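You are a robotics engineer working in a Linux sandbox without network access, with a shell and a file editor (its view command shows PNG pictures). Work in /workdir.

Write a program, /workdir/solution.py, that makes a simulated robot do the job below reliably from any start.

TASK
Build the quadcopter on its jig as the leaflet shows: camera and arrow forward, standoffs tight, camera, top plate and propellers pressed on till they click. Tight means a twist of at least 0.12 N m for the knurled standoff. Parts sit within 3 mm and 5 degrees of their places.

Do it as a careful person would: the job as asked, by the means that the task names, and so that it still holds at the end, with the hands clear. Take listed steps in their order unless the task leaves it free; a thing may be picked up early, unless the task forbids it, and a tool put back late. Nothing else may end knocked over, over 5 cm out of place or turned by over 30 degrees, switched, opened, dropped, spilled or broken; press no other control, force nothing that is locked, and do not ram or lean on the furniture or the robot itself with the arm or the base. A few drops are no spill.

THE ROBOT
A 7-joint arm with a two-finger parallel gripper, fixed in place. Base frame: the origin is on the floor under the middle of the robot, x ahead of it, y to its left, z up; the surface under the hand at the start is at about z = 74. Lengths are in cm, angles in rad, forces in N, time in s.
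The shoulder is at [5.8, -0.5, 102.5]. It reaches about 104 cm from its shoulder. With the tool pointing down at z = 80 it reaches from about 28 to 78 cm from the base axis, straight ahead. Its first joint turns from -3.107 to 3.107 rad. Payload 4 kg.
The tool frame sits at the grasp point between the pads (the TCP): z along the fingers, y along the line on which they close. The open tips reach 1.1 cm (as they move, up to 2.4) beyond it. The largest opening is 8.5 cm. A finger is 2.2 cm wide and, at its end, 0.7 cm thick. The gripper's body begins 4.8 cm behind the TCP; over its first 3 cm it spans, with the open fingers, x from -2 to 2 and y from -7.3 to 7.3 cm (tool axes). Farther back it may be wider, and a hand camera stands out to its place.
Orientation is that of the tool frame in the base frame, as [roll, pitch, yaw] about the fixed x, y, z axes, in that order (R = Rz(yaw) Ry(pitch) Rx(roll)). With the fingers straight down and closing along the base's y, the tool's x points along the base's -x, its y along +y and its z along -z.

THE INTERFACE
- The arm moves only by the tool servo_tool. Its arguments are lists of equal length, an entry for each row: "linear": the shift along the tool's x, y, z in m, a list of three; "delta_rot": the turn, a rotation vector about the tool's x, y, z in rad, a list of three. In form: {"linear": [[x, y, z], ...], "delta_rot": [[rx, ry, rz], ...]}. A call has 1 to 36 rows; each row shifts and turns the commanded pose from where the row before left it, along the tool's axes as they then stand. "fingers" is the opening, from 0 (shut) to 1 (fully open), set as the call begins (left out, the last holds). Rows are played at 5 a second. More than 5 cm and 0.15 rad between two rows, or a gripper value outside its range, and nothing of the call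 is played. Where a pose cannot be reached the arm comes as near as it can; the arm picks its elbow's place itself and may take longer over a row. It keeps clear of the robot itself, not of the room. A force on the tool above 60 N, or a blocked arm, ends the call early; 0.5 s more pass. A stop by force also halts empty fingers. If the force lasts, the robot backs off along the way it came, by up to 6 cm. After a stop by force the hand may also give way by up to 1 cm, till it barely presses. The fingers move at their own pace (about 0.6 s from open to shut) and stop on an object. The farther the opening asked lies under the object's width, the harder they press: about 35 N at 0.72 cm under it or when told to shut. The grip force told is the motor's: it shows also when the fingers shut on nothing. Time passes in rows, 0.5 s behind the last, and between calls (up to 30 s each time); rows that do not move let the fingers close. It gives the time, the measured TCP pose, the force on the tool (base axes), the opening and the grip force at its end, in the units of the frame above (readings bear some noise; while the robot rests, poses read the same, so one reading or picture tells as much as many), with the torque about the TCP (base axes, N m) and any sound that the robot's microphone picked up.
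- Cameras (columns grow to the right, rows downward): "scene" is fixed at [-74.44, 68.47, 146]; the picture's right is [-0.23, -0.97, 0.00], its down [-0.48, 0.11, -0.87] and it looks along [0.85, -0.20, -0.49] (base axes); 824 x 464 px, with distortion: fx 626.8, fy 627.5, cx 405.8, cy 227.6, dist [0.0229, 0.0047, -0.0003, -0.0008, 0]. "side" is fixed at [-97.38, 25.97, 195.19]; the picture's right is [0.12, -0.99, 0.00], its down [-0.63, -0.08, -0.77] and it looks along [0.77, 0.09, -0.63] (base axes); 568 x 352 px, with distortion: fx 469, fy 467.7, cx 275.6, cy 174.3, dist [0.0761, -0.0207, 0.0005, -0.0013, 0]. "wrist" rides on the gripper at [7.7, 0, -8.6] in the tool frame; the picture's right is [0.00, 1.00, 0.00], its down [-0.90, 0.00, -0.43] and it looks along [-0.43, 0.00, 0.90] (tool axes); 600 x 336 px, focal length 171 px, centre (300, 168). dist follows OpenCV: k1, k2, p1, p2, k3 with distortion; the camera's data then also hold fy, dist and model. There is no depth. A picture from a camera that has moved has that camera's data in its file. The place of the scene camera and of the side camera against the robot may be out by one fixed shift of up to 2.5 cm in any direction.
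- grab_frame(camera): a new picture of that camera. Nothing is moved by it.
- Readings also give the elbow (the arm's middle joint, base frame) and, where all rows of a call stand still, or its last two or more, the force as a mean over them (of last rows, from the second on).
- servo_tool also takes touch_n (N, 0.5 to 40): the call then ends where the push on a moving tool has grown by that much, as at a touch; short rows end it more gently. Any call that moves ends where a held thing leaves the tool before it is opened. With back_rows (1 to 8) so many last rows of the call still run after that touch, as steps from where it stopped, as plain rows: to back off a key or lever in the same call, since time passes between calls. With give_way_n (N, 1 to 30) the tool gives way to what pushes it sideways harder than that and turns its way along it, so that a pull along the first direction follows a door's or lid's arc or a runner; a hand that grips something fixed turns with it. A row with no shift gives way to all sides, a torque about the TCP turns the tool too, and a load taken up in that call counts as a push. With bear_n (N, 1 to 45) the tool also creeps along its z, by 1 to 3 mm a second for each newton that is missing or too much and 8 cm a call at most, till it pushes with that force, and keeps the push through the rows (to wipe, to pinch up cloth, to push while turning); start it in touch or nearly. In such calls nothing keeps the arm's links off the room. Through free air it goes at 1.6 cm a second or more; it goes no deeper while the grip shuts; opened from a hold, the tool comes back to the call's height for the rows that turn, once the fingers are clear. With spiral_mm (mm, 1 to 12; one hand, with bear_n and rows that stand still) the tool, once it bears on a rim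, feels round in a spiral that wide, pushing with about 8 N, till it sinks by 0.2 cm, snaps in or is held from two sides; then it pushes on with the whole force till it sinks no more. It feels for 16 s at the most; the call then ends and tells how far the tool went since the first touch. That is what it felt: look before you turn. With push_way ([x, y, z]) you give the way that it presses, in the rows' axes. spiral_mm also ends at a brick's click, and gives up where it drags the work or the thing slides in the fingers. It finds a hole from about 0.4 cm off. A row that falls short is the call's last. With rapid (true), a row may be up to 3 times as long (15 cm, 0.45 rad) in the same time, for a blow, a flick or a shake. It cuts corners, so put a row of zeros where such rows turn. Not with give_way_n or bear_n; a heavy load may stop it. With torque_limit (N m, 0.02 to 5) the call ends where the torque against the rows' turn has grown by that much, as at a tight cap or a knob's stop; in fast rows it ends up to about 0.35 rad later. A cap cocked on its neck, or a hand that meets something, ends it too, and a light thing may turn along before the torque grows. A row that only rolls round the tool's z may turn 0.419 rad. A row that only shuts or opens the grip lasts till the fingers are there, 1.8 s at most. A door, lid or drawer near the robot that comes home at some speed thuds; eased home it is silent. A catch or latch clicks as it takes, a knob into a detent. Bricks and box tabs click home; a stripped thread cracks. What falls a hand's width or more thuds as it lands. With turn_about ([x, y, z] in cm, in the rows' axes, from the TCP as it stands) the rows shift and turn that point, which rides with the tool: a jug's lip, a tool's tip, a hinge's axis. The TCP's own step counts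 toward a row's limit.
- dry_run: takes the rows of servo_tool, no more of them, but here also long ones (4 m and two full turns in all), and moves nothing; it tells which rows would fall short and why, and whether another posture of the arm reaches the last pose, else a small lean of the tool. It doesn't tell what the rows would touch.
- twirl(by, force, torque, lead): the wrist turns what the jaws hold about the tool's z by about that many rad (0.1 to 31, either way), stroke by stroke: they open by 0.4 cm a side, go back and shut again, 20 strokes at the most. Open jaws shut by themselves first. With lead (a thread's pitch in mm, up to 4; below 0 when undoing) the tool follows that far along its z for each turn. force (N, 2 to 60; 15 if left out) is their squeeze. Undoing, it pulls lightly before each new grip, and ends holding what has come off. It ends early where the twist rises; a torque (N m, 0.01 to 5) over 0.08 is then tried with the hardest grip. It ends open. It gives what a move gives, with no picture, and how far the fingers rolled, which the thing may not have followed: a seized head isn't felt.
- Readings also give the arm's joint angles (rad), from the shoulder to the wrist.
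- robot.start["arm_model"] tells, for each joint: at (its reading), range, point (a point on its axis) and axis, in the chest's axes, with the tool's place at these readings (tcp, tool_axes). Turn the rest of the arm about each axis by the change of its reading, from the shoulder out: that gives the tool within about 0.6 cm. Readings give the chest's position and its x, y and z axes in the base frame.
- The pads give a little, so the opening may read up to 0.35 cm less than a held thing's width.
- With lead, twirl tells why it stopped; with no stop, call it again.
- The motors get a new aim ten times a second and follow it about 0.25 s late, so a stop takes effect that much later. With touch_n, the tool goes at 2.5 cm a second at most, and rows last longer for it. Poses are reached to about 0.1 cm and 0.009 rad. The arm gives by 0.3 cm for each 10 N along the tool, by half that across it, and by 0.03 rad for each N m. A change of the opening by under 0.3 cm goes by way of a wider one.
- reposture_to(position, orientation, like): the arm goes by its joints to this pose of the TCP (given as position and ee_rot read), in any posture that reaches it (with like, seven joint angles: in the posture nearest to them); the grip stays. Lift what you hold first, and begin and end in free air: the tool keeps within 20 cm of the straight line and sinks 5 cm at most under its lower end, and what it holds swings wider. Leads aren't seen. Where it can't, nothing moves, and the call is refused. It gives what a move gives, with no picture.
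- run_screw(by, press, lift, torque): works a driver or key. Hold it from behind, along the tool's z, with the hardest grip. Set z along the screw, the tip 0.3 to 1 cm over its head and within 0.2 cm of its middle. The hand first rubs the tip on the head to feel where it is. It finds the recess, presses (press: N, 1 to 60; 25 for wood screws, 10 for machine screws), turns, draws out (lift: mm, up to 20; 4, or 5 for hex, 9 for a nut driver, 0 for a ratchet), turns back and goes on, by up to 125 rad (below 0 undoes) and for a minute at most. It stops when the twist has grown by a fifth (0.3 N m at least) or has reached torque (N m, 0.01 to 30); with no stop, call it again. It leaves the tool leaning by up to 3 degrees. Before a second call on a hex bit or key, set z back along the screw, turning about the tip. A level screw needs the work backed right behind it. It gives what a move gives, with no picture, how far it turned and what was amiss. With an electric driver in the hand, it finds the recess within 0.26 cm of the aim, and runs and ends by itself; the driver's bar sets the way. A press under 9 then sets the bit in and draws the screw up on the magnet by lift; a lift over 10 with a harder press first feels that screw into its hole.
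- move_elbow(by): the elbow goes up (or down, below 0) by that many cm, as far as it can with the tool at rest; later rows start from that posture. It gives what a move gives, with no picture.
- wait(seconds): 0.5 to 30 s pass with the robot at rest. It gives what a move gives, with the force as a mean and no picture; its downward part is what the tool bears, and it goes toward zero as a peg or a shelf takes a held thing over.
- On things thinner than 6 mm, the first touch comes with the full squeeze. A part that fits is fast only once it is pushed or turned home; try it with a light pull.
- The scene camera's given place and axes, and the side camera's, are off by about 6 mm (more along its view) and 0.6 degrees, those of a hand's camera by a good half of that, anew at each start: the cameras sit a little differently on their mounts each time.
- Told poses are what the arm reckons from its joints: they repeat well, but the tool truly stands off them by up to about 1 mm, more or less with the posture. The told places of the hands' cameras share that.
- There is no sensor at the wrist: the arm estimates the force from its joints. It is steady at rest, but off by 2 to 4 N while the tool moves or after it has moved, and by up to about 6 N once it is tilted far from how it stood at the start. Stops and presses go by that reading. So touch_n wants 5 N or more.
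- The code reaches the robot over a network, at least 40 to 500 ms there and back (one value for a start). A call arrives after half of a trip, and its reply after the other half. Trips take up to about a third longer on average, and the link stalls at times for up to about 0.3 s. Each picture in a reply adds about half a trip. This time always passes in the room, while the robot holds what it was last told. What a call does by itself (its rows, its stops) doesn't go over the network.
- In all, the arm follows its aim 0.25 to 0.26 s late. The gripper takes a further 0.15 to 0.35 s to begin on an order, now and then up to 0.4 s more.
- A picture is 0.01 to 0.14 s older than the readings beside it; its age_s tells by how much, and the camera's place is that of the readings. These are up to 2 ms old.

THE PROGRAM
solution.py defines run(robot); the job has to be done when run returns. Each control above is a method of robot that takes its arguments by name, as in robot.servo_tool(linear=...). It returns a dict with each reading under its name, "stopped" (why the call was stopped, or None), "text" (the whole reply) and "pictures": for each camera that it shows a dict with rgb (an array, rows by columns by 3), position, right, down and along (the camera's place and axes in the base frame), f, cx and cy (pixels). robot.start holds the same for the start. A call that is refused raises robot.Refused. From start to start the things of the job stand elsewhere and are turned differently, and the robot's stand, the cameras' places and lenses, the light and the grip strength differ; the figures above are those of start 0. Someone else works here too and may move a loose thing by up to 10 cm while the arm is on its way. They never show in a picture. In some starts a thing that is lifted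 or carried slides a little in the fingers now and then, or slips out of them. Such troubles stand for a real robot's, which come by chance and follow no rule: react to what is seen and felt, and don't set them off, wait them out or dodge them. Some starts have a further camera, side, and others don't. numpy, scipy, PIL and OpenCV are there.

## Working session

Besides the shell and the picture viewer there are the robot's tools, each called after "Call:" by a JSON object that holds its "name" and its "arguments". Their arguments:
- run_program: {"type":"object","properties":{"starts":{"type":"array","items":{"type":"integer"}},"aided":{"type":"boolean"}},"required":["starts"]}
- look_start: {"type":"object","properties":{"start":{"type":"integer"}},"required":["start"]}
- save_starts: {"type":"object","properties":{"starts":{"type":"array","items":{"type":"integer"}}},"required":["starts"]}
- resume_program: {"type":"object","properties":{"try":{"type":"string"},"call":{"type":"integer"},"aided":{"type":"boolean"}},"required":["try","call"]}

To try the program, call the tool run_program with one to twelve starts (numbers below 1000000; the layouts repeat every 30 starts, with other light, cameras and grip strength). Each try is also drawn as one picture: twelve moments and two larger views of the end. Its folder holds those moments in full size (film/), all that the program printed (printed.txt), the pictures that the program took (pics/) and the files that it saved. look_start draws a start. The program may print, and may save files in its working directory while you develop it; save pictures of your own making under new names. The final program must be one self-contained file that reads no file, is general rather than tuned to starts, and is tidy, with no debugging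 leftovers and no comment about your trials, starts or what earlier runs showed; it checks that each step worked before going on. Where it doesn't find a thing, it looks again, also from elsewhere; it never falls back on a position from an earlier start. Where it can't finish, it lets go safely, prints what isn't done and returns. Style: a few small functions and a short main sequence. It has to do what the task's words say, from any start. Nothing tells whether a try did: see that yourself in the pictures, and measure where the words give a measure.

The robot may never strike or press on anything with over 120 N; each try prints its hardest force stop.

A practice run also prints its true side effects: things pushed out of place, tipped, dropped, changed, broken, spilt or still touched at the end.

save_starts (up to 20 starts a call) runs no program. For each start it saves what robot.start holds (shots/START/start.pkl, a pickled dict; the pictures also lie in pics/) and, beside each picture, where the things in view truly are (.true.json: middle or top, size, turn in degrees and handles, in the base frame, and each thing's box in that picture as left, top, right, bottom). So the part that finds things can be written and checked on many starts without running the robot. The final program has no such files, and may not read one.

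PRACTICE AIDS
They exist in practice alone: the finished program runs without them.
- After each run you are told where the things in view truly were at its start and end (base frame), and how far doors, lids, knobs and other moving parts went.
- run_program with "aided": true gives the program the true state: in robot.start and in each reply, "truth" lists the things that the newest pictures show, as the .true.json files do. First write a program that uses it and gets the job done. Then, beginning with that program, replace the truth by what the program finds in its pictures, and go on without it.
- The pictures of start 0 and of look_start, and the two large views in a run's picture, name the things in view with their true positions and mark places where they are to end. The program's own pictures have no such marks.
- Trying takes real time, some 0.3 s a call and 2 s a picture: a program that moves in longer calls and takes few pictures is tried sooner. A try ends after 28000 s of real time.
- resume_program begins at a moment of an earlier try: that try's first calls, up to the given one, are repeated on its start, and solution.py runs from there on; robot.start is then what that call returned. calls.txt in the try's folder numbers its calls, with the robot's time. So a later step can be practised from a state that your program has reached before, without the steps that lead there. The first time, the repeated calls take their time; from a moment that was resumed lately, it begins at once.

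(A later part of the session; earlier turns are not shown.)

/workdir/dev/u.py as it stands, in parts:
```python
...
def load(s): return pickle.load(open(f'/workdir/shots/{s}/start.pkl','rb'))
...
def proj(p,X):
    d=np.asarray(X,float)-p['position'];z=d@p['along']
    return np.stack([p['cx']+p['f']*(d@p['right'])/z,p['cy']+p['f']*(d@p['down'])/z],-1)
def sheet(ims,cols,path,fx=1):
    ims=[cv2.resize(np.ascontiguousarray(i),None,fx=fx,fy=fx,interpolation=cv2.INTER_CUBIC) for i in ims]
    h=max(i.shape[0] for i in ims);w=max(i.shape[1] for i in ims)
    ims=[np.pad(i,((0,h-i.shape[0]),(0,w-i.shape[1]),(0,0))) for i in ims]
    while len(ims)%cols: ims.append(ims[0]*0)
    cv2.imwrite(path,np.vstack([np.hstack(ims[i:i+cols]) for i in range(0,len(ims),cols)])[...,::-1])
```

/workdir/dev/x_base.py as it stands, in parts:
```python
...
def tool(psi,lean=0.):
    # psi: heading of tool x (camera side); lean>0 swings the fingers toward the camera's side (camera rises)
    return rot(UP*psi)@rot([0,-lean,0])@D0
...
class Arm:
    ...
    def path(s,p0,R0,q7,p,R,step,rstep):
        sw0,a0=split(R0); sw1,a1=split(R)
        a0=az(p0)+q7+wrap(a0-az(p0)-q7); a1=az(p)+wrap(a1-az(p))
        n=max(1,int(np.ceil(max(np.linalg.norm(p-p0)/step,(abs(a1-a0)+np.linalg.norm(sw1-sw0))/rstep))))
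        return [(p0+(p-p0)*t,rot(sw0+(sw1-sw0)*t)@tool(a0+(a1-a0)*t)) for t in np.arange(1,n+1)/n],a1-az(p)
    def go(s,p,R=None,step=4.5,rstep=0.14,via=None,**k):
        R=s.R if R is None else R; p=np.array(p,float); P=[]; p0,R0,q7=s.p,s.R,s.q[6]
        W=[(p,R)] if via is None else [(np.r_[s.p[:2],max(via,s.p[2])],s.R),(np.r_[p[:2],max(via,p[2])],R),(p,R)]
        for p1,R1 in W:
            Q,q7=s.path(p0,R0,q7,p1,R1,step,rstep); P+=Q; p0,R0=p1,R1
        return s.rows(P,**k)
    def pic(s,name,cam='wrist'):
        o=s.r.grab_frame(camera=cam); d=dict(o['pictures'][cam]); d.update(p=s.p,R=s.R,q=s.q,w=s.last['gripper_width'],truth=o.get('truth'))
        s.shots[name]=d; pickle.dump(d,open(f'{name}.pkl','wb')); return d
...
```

```bash
cd /workdir; cat >> dev/u.py <<'E'
def P(run,n): return pickle.load(open(f'/workdir/runs/{run}/{n}.pkl','rb'))
def gain(im,g=1.4): return np.clip(im.astype(float)*g,0,255).astype(np.uint8)
def crop(p,c,r,size=420,g=1.4):
    """virtual camera aimed at c showing +-r cm, world-up upright"""
    c=np.array(c,float);f=c-p['position'];D=np.linalg.norm(f);f/=D
    up=np.array([0,0,1.]) if abs(f[2])<.97 else np.array(p['down'])
    x=np.cross(f,up);x/=np.linalg.norm(x);y=np.cross(f,x)
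    u,v=np.meshgrid(np.linspace(-r,r,size),np.linspace(-r,r,size))
    uv=proj(p,c+u[...,None]*x+v[...,None]*y).astype(np.float32)
    return gain(cv2.remap(p['rgb'],uv[...,0]-.5,uv[...,1]-.5,cv2.INTER_CUBIC),g)
E
python3 - <<'E'
import sys; sys.path.insert(0,'/workdir/dev')
from u import *
r='004_start22'
sheet([crop(P(r,f'bot{i}'),[39.3,52.4,76],6.5,480,1.8) for i in range(7)]+[crop(P(r,'jig0'),[41,41,76],6.5,480)],4,'/tmp/a.png')
sheet([crop(P(r,f'clamp{i}'),[62.1,1.1,75],6.8,480,1.8) for i in range(7)]+[crop(P(r,'top0'),[60.6,14.7,75],6,480,1.8)],4,'/tmp/b.png')
E
```

```text
Traceback (most recent call last):
  File "<stdin>", line 4, in <module>
  File "/workdir/dev/u.py", line 31, in P
    def P(run,n): return pickle.load(open(f'/workdir/runs/{run}/{n}.pkl','rb'))
                                     ~~~~^^^^^^^^^^^^^^^^^^^^^^^^^^^^^^^^^^^^^
FileNotFoundError: [Errno 2] No such file or directory: '/workdir/runs/004_start22/bot6.pkl'
```

View /tmp/a.png

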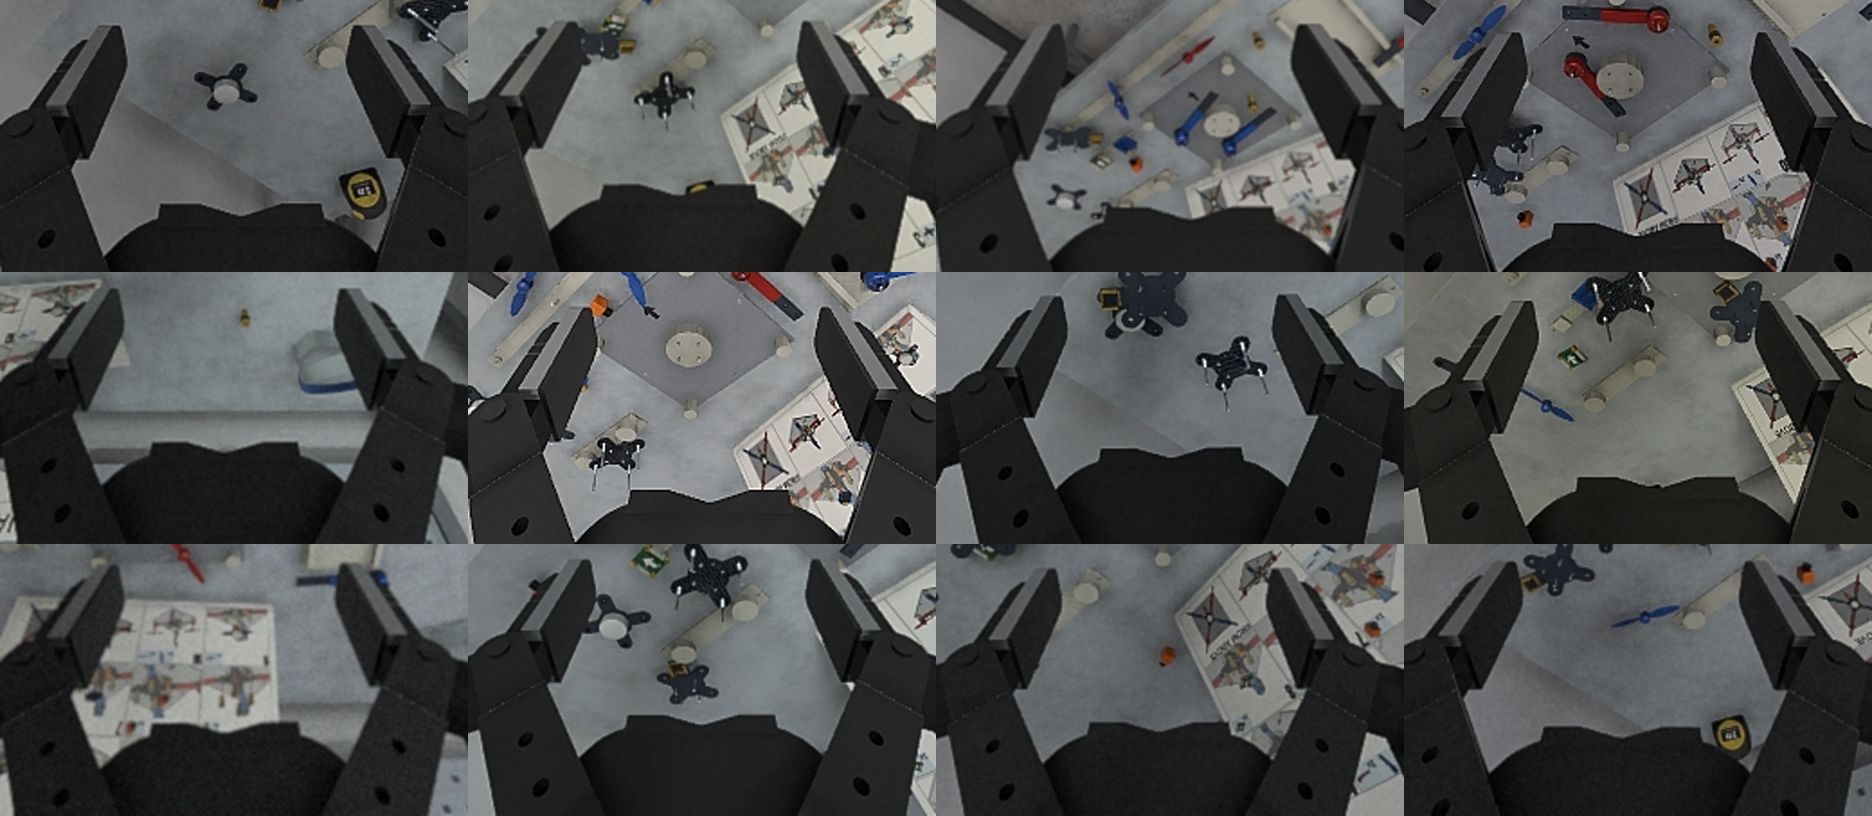

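View /tmp/b.png

```text
The path /tmp/b.png does not exist. Please provide a valid path.
```

```bash
cd /workdir; python3 - <<'E'
import sys; sys.path.insert(0,'/workdir/dev')
from u import *
r='004_start22'
sheet([crop(P(r,f'bot{i}'),[39.3,52.4,76],6.5,480,1.8) for i in range(6)]+[crop(P(r,f'jig{i}'),[41,41,76],6.5,480) for i in (0,2)],4,'/tmp/a.png')
sheet([crop(P(r,f'clamp{i}'),[62.1,1.1,75],6.8,480,1.8) for i in range(6)]+[crop(P(r,f'top{i}'),[60.6,14.7,75],6,480,1.8) for i in (0,2)],4,'/tmp/b.png')
E
```

```text
(no output)
```

View /tmp/a.png

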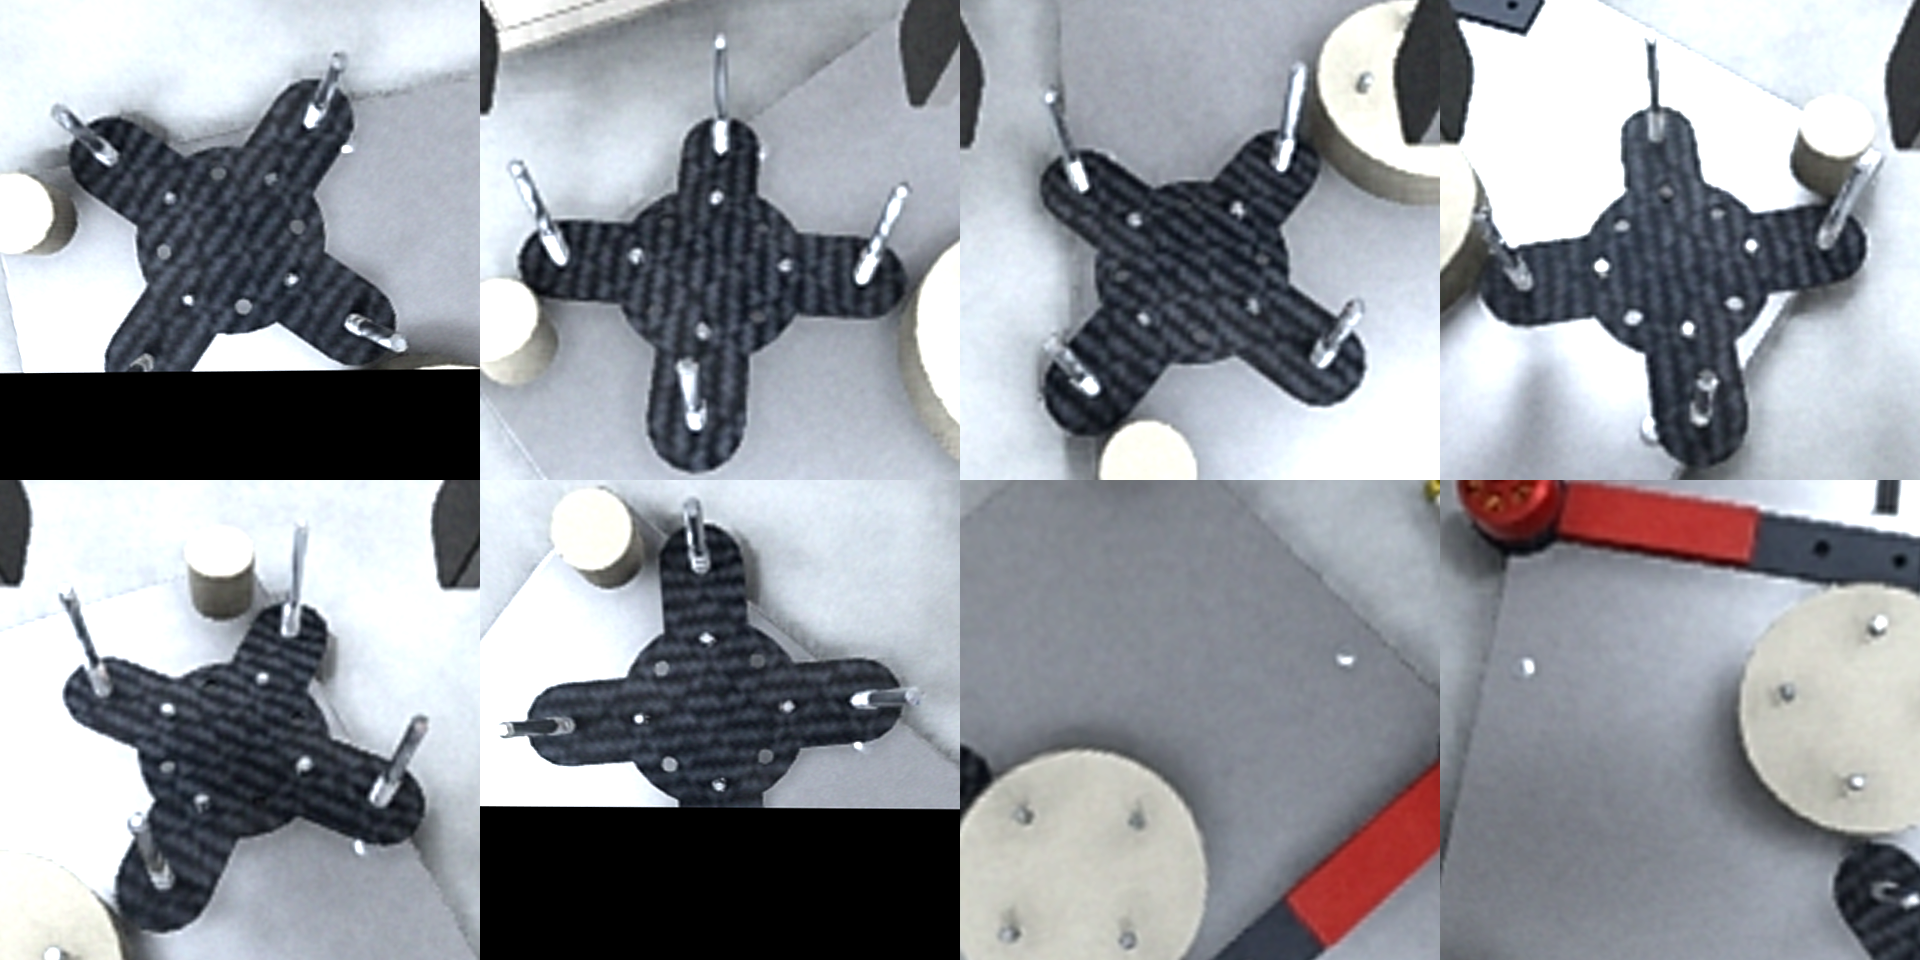

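View /tmp/b.png

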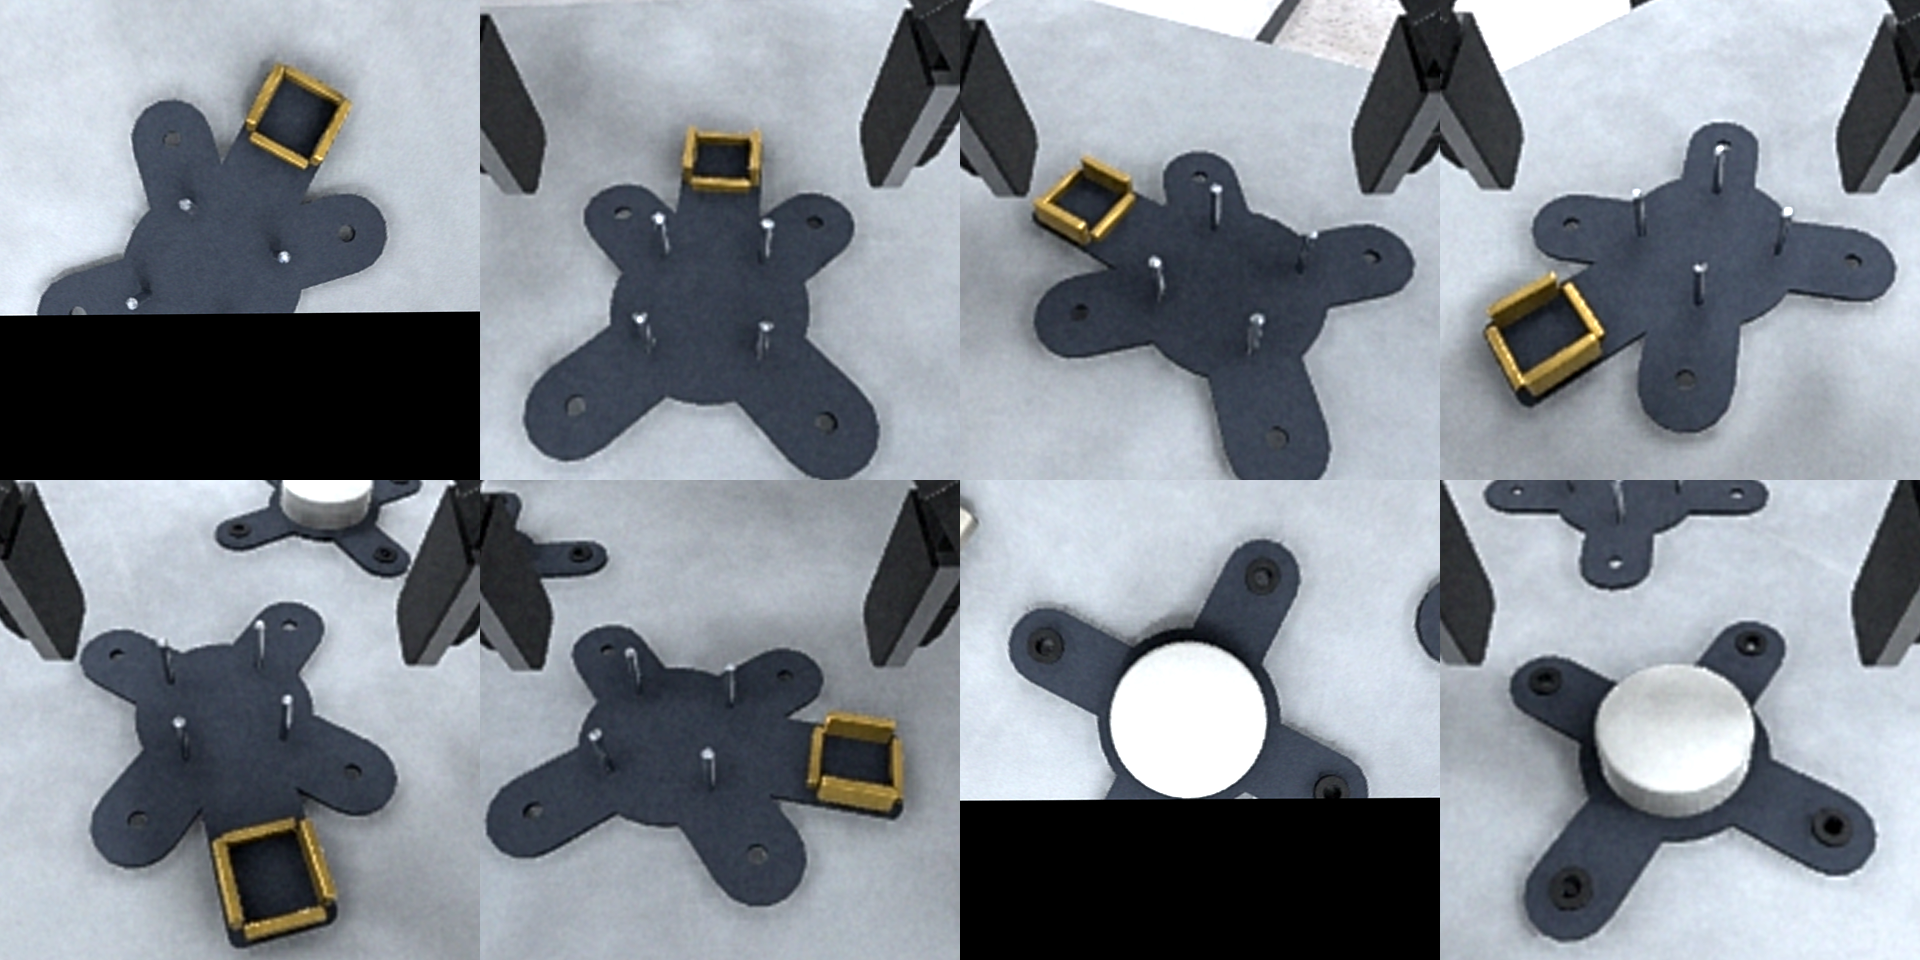

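```bash
cd /workdir; python3 - <<'E'
import sys; sys.path.insert(0,'/workdir/dev')
from u import *
r='004_start22'
L=[]
for k,c,rr in [('esc',[43.9,25,75.6],3.3),('fc',[49,31.5,74.4],3.3),('cam',[77.7,21.4,75.1],2.6),('so',[24.9,52.9,75.6],2.4)]:
    L+=[crop(P(r,f'{k}{i}'),c,rr,320,1.5) for i in range(6)]
sheet(L,6,'/tmp/a.png')
L=[]
for k,c,rr in [('arm',[37.2,36.2,75.5],8),('prop',[-3.1,58,74.8],7)]:
    L+=[crop(P(r,f'{k}{i}'),c,rr,480,1.4) for i in (0,1,2,3)]
sheet(L,4,'/tmp/b.png')
E
```

```text
(no output)
```

View /tmp/a.png

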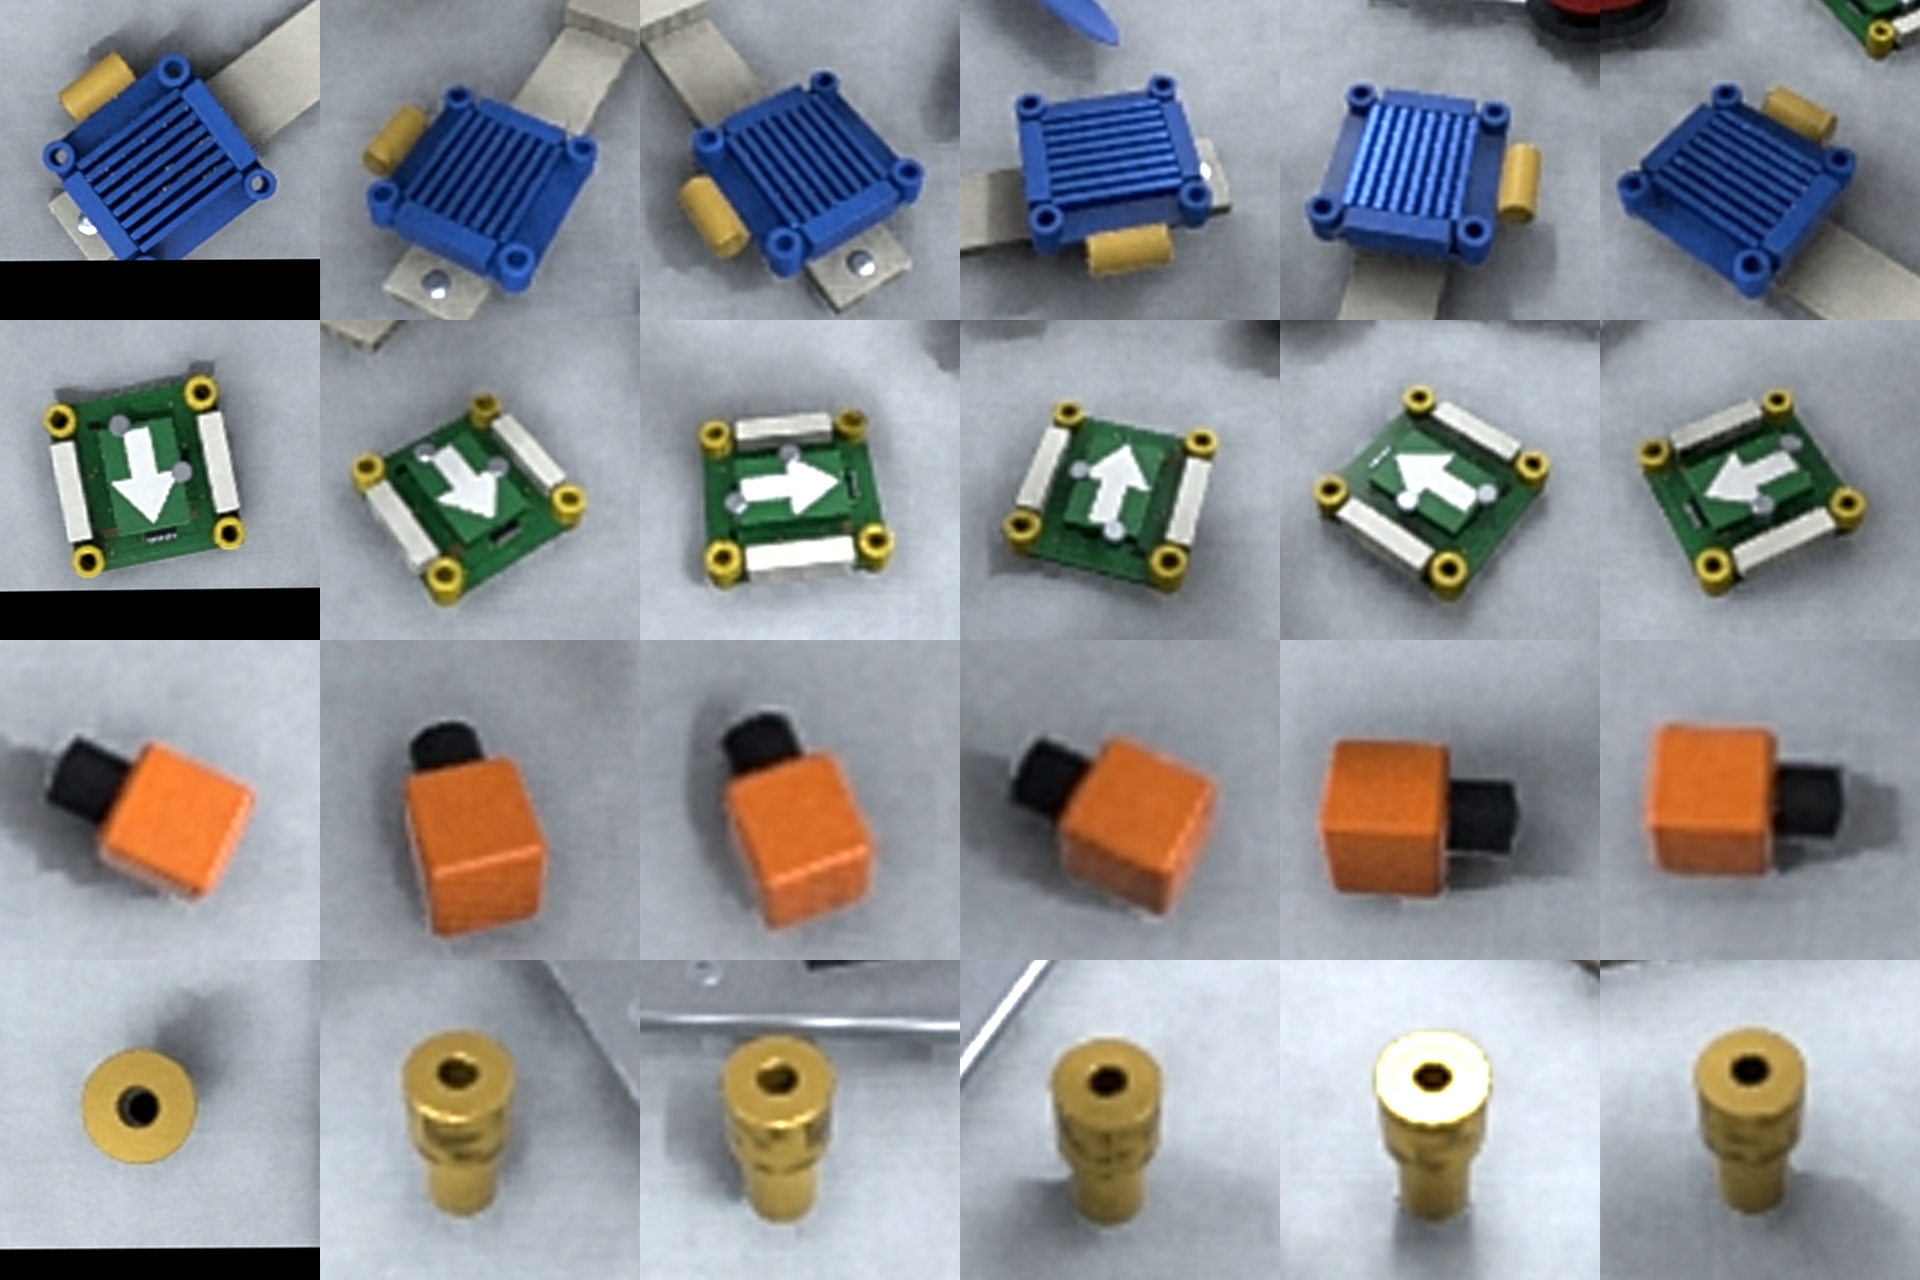

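View /tmp/b.png

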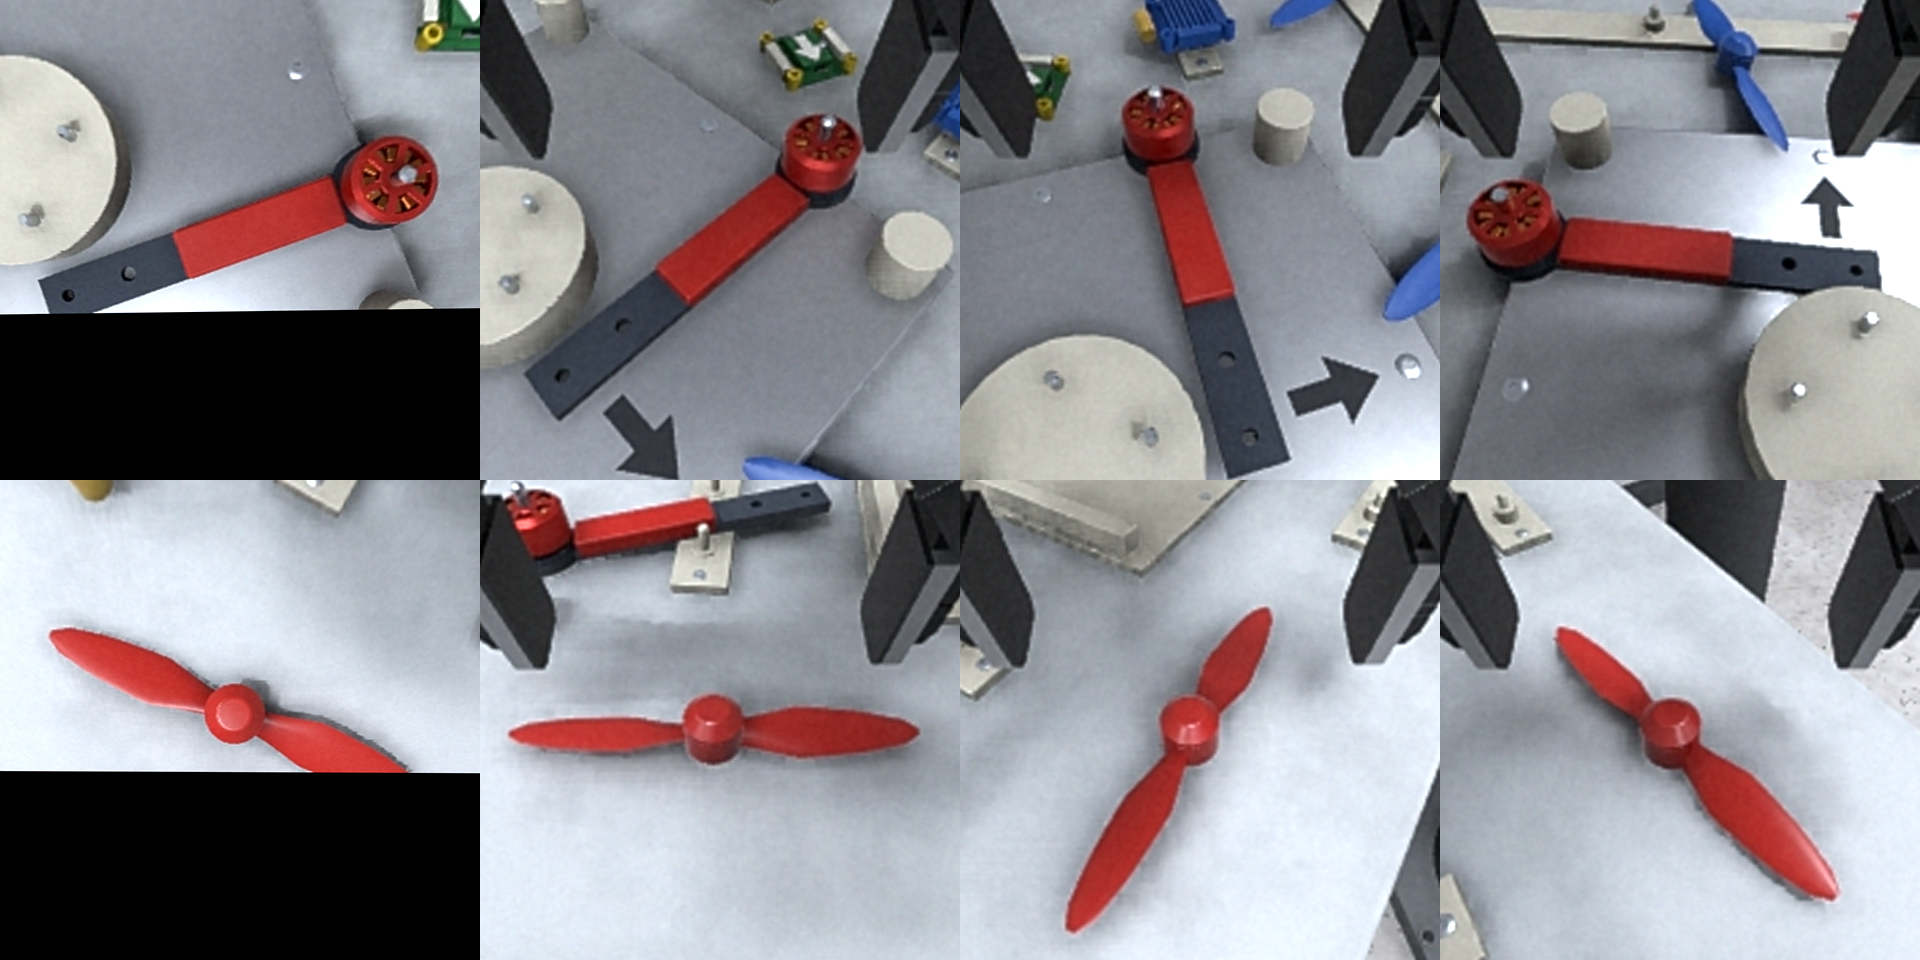

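```bash
cd /workdir
cat dev/x_base.py > solution.py; cat >> solution.py <<'E'
def run(robot):
    a=Arm(robot)
    print(robot.start['truth'])
    for i,d in enumerate([-50,-20,10,40,70,95]):
        u=np.array([np.cos(np.radians(d)),np.sin(np.radians(d)),0])
        a.go(np.array([6,0,104])+u*42,tool(np.radians(d)+2.2,0)); a.pic(f'h{i}')
    for i,d in enumerate([95,75,55,35,15,-5,-25,-45]):
        u=np.array([np.cos(np.radians(d)),np.sin(np.radians(d)),0])
        a.go(np.array([6,0,91])+u*50,tool(np.radians(d)+1.57,-.2)); a.pic(f'm{i}')
    if abs(robot.start['position'][0]-54.08)<.1:
        c=np.array([65.81,55.81,84.66]); n=np.array([-.5698,-.648,.5054]); bl=np.array([47.09,64.5,74.7]); br=np.array([78.8,36.82,74.97])
        r=(br-bl)/np.linalg.norm(br-bl); up=np.cross(n,r); up*=np.sign(up[2])
        a.go([45,35,95],tool(np.radians(228),0))
        for j,(s,h) in enumerate([(15,6),(26,6),(36,6),(36,14),(26,14),(15,14),(6,14),(15,22),(26,22),(36,22)]):
            R=tool(np.radians(228.7),-np.radians(50)); tg=bl+r*s+up*(h+5)
            p=tg+n*3.0
            o=a.r.reposture_to(position=list(p),orientation=list(Ro.from_matrix(R).as_euler('xyz'))) if 0 else a.go(p,R)
            a.pic(f'l{j}')
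E
```

```text
(no output)
```

Call:
{"name": "run_program", "arguments": {"starts": [0,4,14,21]}}

```text
start 0: the program crashed; ended at 0 s after 0 calls; force stops 0; side effects: none; picture: runs/005_start0/film.png
truly, at the start (base frame, cm): studded bottom plate middle [68.4, 33.1, 77.7], turned -45.0 degrees; red motor arm middle [35.2, 20.6, 75.2], turned -43.0 degrees; blue motor arm middle [26.8, 53.1, 76.9], turned 77.0 degrees; red motor arm middle [18.3, 78.5, 75.6], turned 56.0 degrees; blue motor arm middle [45.1, 48.5, 76.2], turned 10.0 degrees; clamp plate middle [63.9, 11.3, 76.1], turned 77.0 degrees; blue speed controller board middle [54.5, 21.4, 75.6], turned -45.0 degrees; green flight controller board middle [61.4, 13.1, 75.0], turned -59.0 degrees; knurled standoff middle [22.0, 63.6, 75.6], turned 86.0 degrees; knurled standoff middle [45.5, 75.2, 75.6], turned -13.0 degrees; knurled standoff middle [40.8, 57.5, 75.6], turned 144.0 degrees; knurled standoff middle [24.2, 69.0, 74.7], turned 1.0 degrees; orange nose camera middle [40.7, 26.8, 75.1], turned 58.0 degrees; antenna top plate middle [84.4, 4.6, 74.9], turned 16.0 degrees; red propeller middle [6.7, 56.2, 74.8], turned 70.0 degrees; blue propeller middle [50.7, 33.2, 75.4], turned -11.0 degrees
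truly, at the end (base frame, cm): studded bottom plate middle [68.4, 33.1, 77.7], turned -45.0 degrees; red motor arm middle [35.2, 20.6, 75.2], turned -43.0 degrees; blue motor arm middle [26.8, 53.1, 76.9], turned 77.0 degrees; red motor arm middle [18.3, 78.5, 75.6], turned 56.0 degrees; blue motor arm middle [45.1, 48.5, 76.2], turned 10.0 degrees; clamp plate middle [63.9, 11.3, 76.1], turned 77.0 degrees; blue speed controller board middle [54.5, 21.4, 75.6], turned -45.0 degrees; green flight controller board middle [61.4, 13.1, 75.0], turned -59.0 degrees; knurled standoff middle [22.0, 63.6, 75.6], turned 86.0 degrees; knurled standoff middle [45.5, 75.2, 75.6], turned -13.0 degrees; knurled standoff middle [40.8, 57.5, 75.6], turned 144.0 degrees; knurled standoff middle [24.2, 69.0, 74.7], turned 1.0 degrees; orange nose camera middle [40.7, 26.8, 75.1], turned 58.0 degrees; antenna top plate middle [84.4, 4.6, 74.9], turned 16.0 degrees; red propeller middle [6.7, 56.2, 74.8], turned 70.0 degrees; blue propeller middle [50.7, 33.2, 75.4], turned -11.0 degrees
Traceback (most recent call last):
  File "solution.py", line 47, in run
    print(robot.start['truth'])
          ~~~~~~~~~~~^^^^^^^^^
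KeyError: 'truth'

start 4: the program crashed; ended at 0 s after 0 calls; force stops 0; side effects: none; picture: runs/005_start4/film.png
truly, at the start (base frame, cm): studded bottom plate middle [39.5, -32.5, 77.7], turned -7.0 degrees; red motor arm middle [52.4, -10.3, 76.2], turned 179.0 degrees; blue motor arm middle [50.3, -20.3, 76.2], turned -21.0 degrees; red motor arm middle [38.1, 23.5, 75.6], turned 89.0 degrees; blue motor arm middle [57.8, 11.5, 77.1], turned -78.0 degrees; clamp plate middle [45.4, -65.1, 75.3], turned -127.0 degrees; blue speed controller board middle [43.7, -33.1, 76.1], turned -90.0 degrees; green flight controller board middle [52.0, -34.8, 74.4], turned -112.0 degrees; knurled standoff middle [53.8, 27.4, 75.6], turned 165.0 degrees; knurled standoff middle [36.6, 10.9, 75.6], turned 41.0 degrees; knurled standoff middle [73.2, 16.8, 75.6], turned 59.0 degrees; knurled standoff middle [46.4, 32.0, 75.6], turned -121.0 degrees; orange nose camera middle [37.1, -49.7, 75.1], turned 157.0 degrees; antenna top plate middle [50.7, -61.1, 74.9], turned -134.0 degrees; red propeller middle [37.9, -7.5, 74.8], turned 95.0 degrees; blue propeller middle [33.0, -23.0, 75.9], turned -90.0 degrees
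truly, at the end (base frame, cm): studded bottom plate middle [39.5, -32.5, 77.7], turned -7.0 degrees; red motor arm middle [52.4, -10.3, 76.2], turned 179.0 degrees; blue motor arm middle [50.3, -20.3, 76.2], turned -21.0 degrees; red motor arm middle [38.1, 23.5, 75.6], turned 89.0 degrees; blue motor arm middle [57.8, 11.5, 77.1], turned -78.0 degrees; clamp plate middle [45.4, -65.1, 75.3], turned -127.0 degrees; blue speed controller board middle [43.7, -33.1, 76.1], turned -90.0 degrees; green flight controller board middle [52.0, -34.8, 74.4], turned -112.0 degrees; knurled standoff middle [53.8, 27.4, 75.6], turned 165.0 degrees; knurled standoff middle [36.6, 10.9, 75.6], turned 41.0 degrees; knurled standoff middle [73.2, 16.8, 75.6], turned 59.0 degrees; knurled standoff middle [46.4, 32.0, 75.6], turned -121.0 degrees; orange nose camera middle [37.1, -49.7, 75.1], turned 157.0 degrees; antenna top plate middle [50.7, -61.1, 74.9], turned -134.0 degrees; red propeller middle [37.9, -7.5, 74.8], turned 95.0 degrees; blue propeller middle [33.0, -23.0, 75.9], turned -90.0 degrees
Traceback (most recent call last):
  File "solution.py", line 47, in run
    print(robot.start['truth'])
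          ~~~~~~~~~~~^^^^^^^^^
KeyError: 'truth'

start 14: the program crashed; ended at 0 s after 0 calls; force stops 0; side effects: none; picture: runs/005_start14/film.png
truly, at the start (base frame, cm): studded bottom plate middle [48.2, -22.4, 76.7], turned -146.0 degrees; red motor arm middle [51.9, 5.6, 76.2], turned 145.0 degrees; blue motor arm middle [51.5, -13.4, 75.8], turned 0.0 degrees; red motor arm middle [44.3, 28.7, 76.1], turned 7.0 degrees; blue motor arm middle [50.4, 18.1, 75.2], turned -175.0 degrees; clamp plate middle [61.7, -32.2, 76.3], turned 92.0 degrees; blue speed controller board middle [43.8, -18.3, 75.6], turned -88.0 degrees; green flight controller board middle [43.6, -25.9, 75.6], turned -88.0 degrees; knurled standoff middle [34.4, 44.9, 75.6], turned 163.0 degrees; knurled standoff middle [43.4, 50.2, 75.6], turned 98.0 degrees; knurled standoff middle [62.7, 37.9, 75.6], turned 133.0 degrees; knurled standoff middle [69.9, 39.9, 75.6], turned -17.0 degrees; orange nose camera middle [49.0, -42.4, 75.1], turned 65.0 degrees; antenna top plate middle [62.7, -45.1, 74.9], turned 1.0 degrees; red propeller middle [31.2, 11.8, 75.1], turned 87.0 degrees; blue propeller middle [33.4, 2.9, 75.3], turned 176.0 degrees
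truly, at the end (base frame, cm): studded bottom plate middle [48.2, -22.4, 76.7], turned -146.0 degrees; red motor arm middle [51.9, 5.6, 76.2], turned 145.0 degrees; blue motor arm middle [51.5, -13.4, 75.8], turned 0.0 degrees; red motor arm middle [44.3, 28.7, 76.1], turned 7.0 degrees; blue motor arm middle [50.4, 18.1, 75.2], turned -175.0 degrees; clamp plate middle [61.7, -32.2, 76.3], turned 92.0 degrees; blue speed controller board middle [43.8, -18.3, 75.6], turned -88.0 degrees; green flight controller board middle [43.6, -25.9, 75.6], turned -88.0 degrees; knurled standoff middle [34.4, 44.9, 75.6], turned 163.0 degrees; knurled standoff middle [43.4, 50.2, 75.6], turned 98.0 degrees; knurled standoff middle [62.7, 37.9, 75.6], turned 133.0 degrees; knurled standoff middle [69.9, 39.9, 75.6], turned -17.0 degrees; orange nose camera middle [49.0, -42.4, 75.1], turned 65.0 degrees; antenna top plate middle [62.7, -45.1, 74.9], turned 1.0 degrees; red propeller middle [31.2, 11.8, 75.1], turned 87.0 degrees; blue propeller middle [33.4, 2.9, 75.3], turned 176.0 degrees
Traceback (most recent call last):
  File "solution.py", line 47, in run
    print(robot.start['truth'])
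          ~~~~~~~~~~~^^^^^^^^^
KeyError: 'truth'

start 21: the program crashed; ended at 0 s after 0 calls; force stops 0; side effects: none; picture: runs/005_start21/film.png
truly, at the start (base frame, cm): studded bottom plate middle [62.1, 23.6, 77.4], turned -176.0 degrees; red motor arm middle [39.3, 60.2, 76.8], turned 86.0 degrees; blue motor arm middle [59.4, 38.5, 76.2], turned -134.0 degrees; red motor arm middle [31.1, 33.1, 75.9], turned 130.0 degrees; blue motor arm middle [47.7, 43.8, 76.2], turned -24.0 degrees; clamp plate middle [76.1, 4.1, 76.6], turned 89.0 degrees; blue speed controller board middle [58.1, 18.0, 75.7], turned -45.0 degrees; green flight controller board middle [69.3, 14.4, 74.4], turned -56.0 degrees; knurled standoff middle [34.5, 70.0, 75.6], turned -69.0 degrees; knurled standoff middle [24.5, 73.8, 75.6], turned -130.0 degrees; knurled standoff middle [30.8, 44.8, 75.6], turned 101.0 degrees; knurled standoff middle [35.6, 45.3, 75.6], turned -49.0 degrees; orange nose camera middle [60.0, 7.5, 75.1], turned -114.0 degrees; antenna top plate middle [75.0, 2.3, 74.9], turned -40.0 degrees; red propeller middle [12.1, 49.1, 74.8], turned 52.0 degrees; blue propeller middle [41.1, 22.2, 75.3], turned 50.0 degrees
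truly, at the end (base frame, cm): studded bottom plate middle [62.1, 23.6, 77.4], turned -176.0 degrees; red motor arm middle [39.3, 60.2, 76.8], turned 86.0 degrees; blue motor arm middle [59.4, 38.5, 76.2], turned -134.0 degrees; red motor arm middle [31.1, 33.1, 75.9], turned 130.0 degrees; blue motor arm middle [47.7, 43.8, 76.2], turned -24.0 degrees; clamp plate middle [76.1, 4.1, 76.6], turned 89.0 degrees; blue speed controller board middle [58.1, 18.0, 75.7], turned -45.0 degrees; green flight controller board middle [69.3, 14.4, 74.4], turned -56.0 degrees; knurled standoff middle [34.5, 70.0, 75.6], turned -69.0 degrees; knurled standoff middle [24.5, 73.8, 75.6], turned -130.0 degrees; knurled standoff middle [30.8, 44.8, 75.6], turned 101.0 degrees; knurled standoff middle [35.6, 45.3, 75.6], turned -49.0 degrees; orange nose camera middle [60.0, 7.5, 75.1], turned -114.0 degrees; antenna top plate middle [75.0, 2.3, 74.9], turned -40.0 degrees; red propeller middle [12.1, 49.1, 74.8], turned 52.0 degrees; blue propeller middle [41.1, 22.2, 75.3], turned 50.0 degrees
Traceback (most recent call last):
  File "solution.py", line 47, in run
    print(robot.start['truth'])
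          ~~~~~~~~~~~^^^^^^^^^
KeyError: 'truth'
```

```bash
cd /workdir; sed -i "/print(robot.start\['truth'\])/d" solution.py
```

```text
(no output)
```

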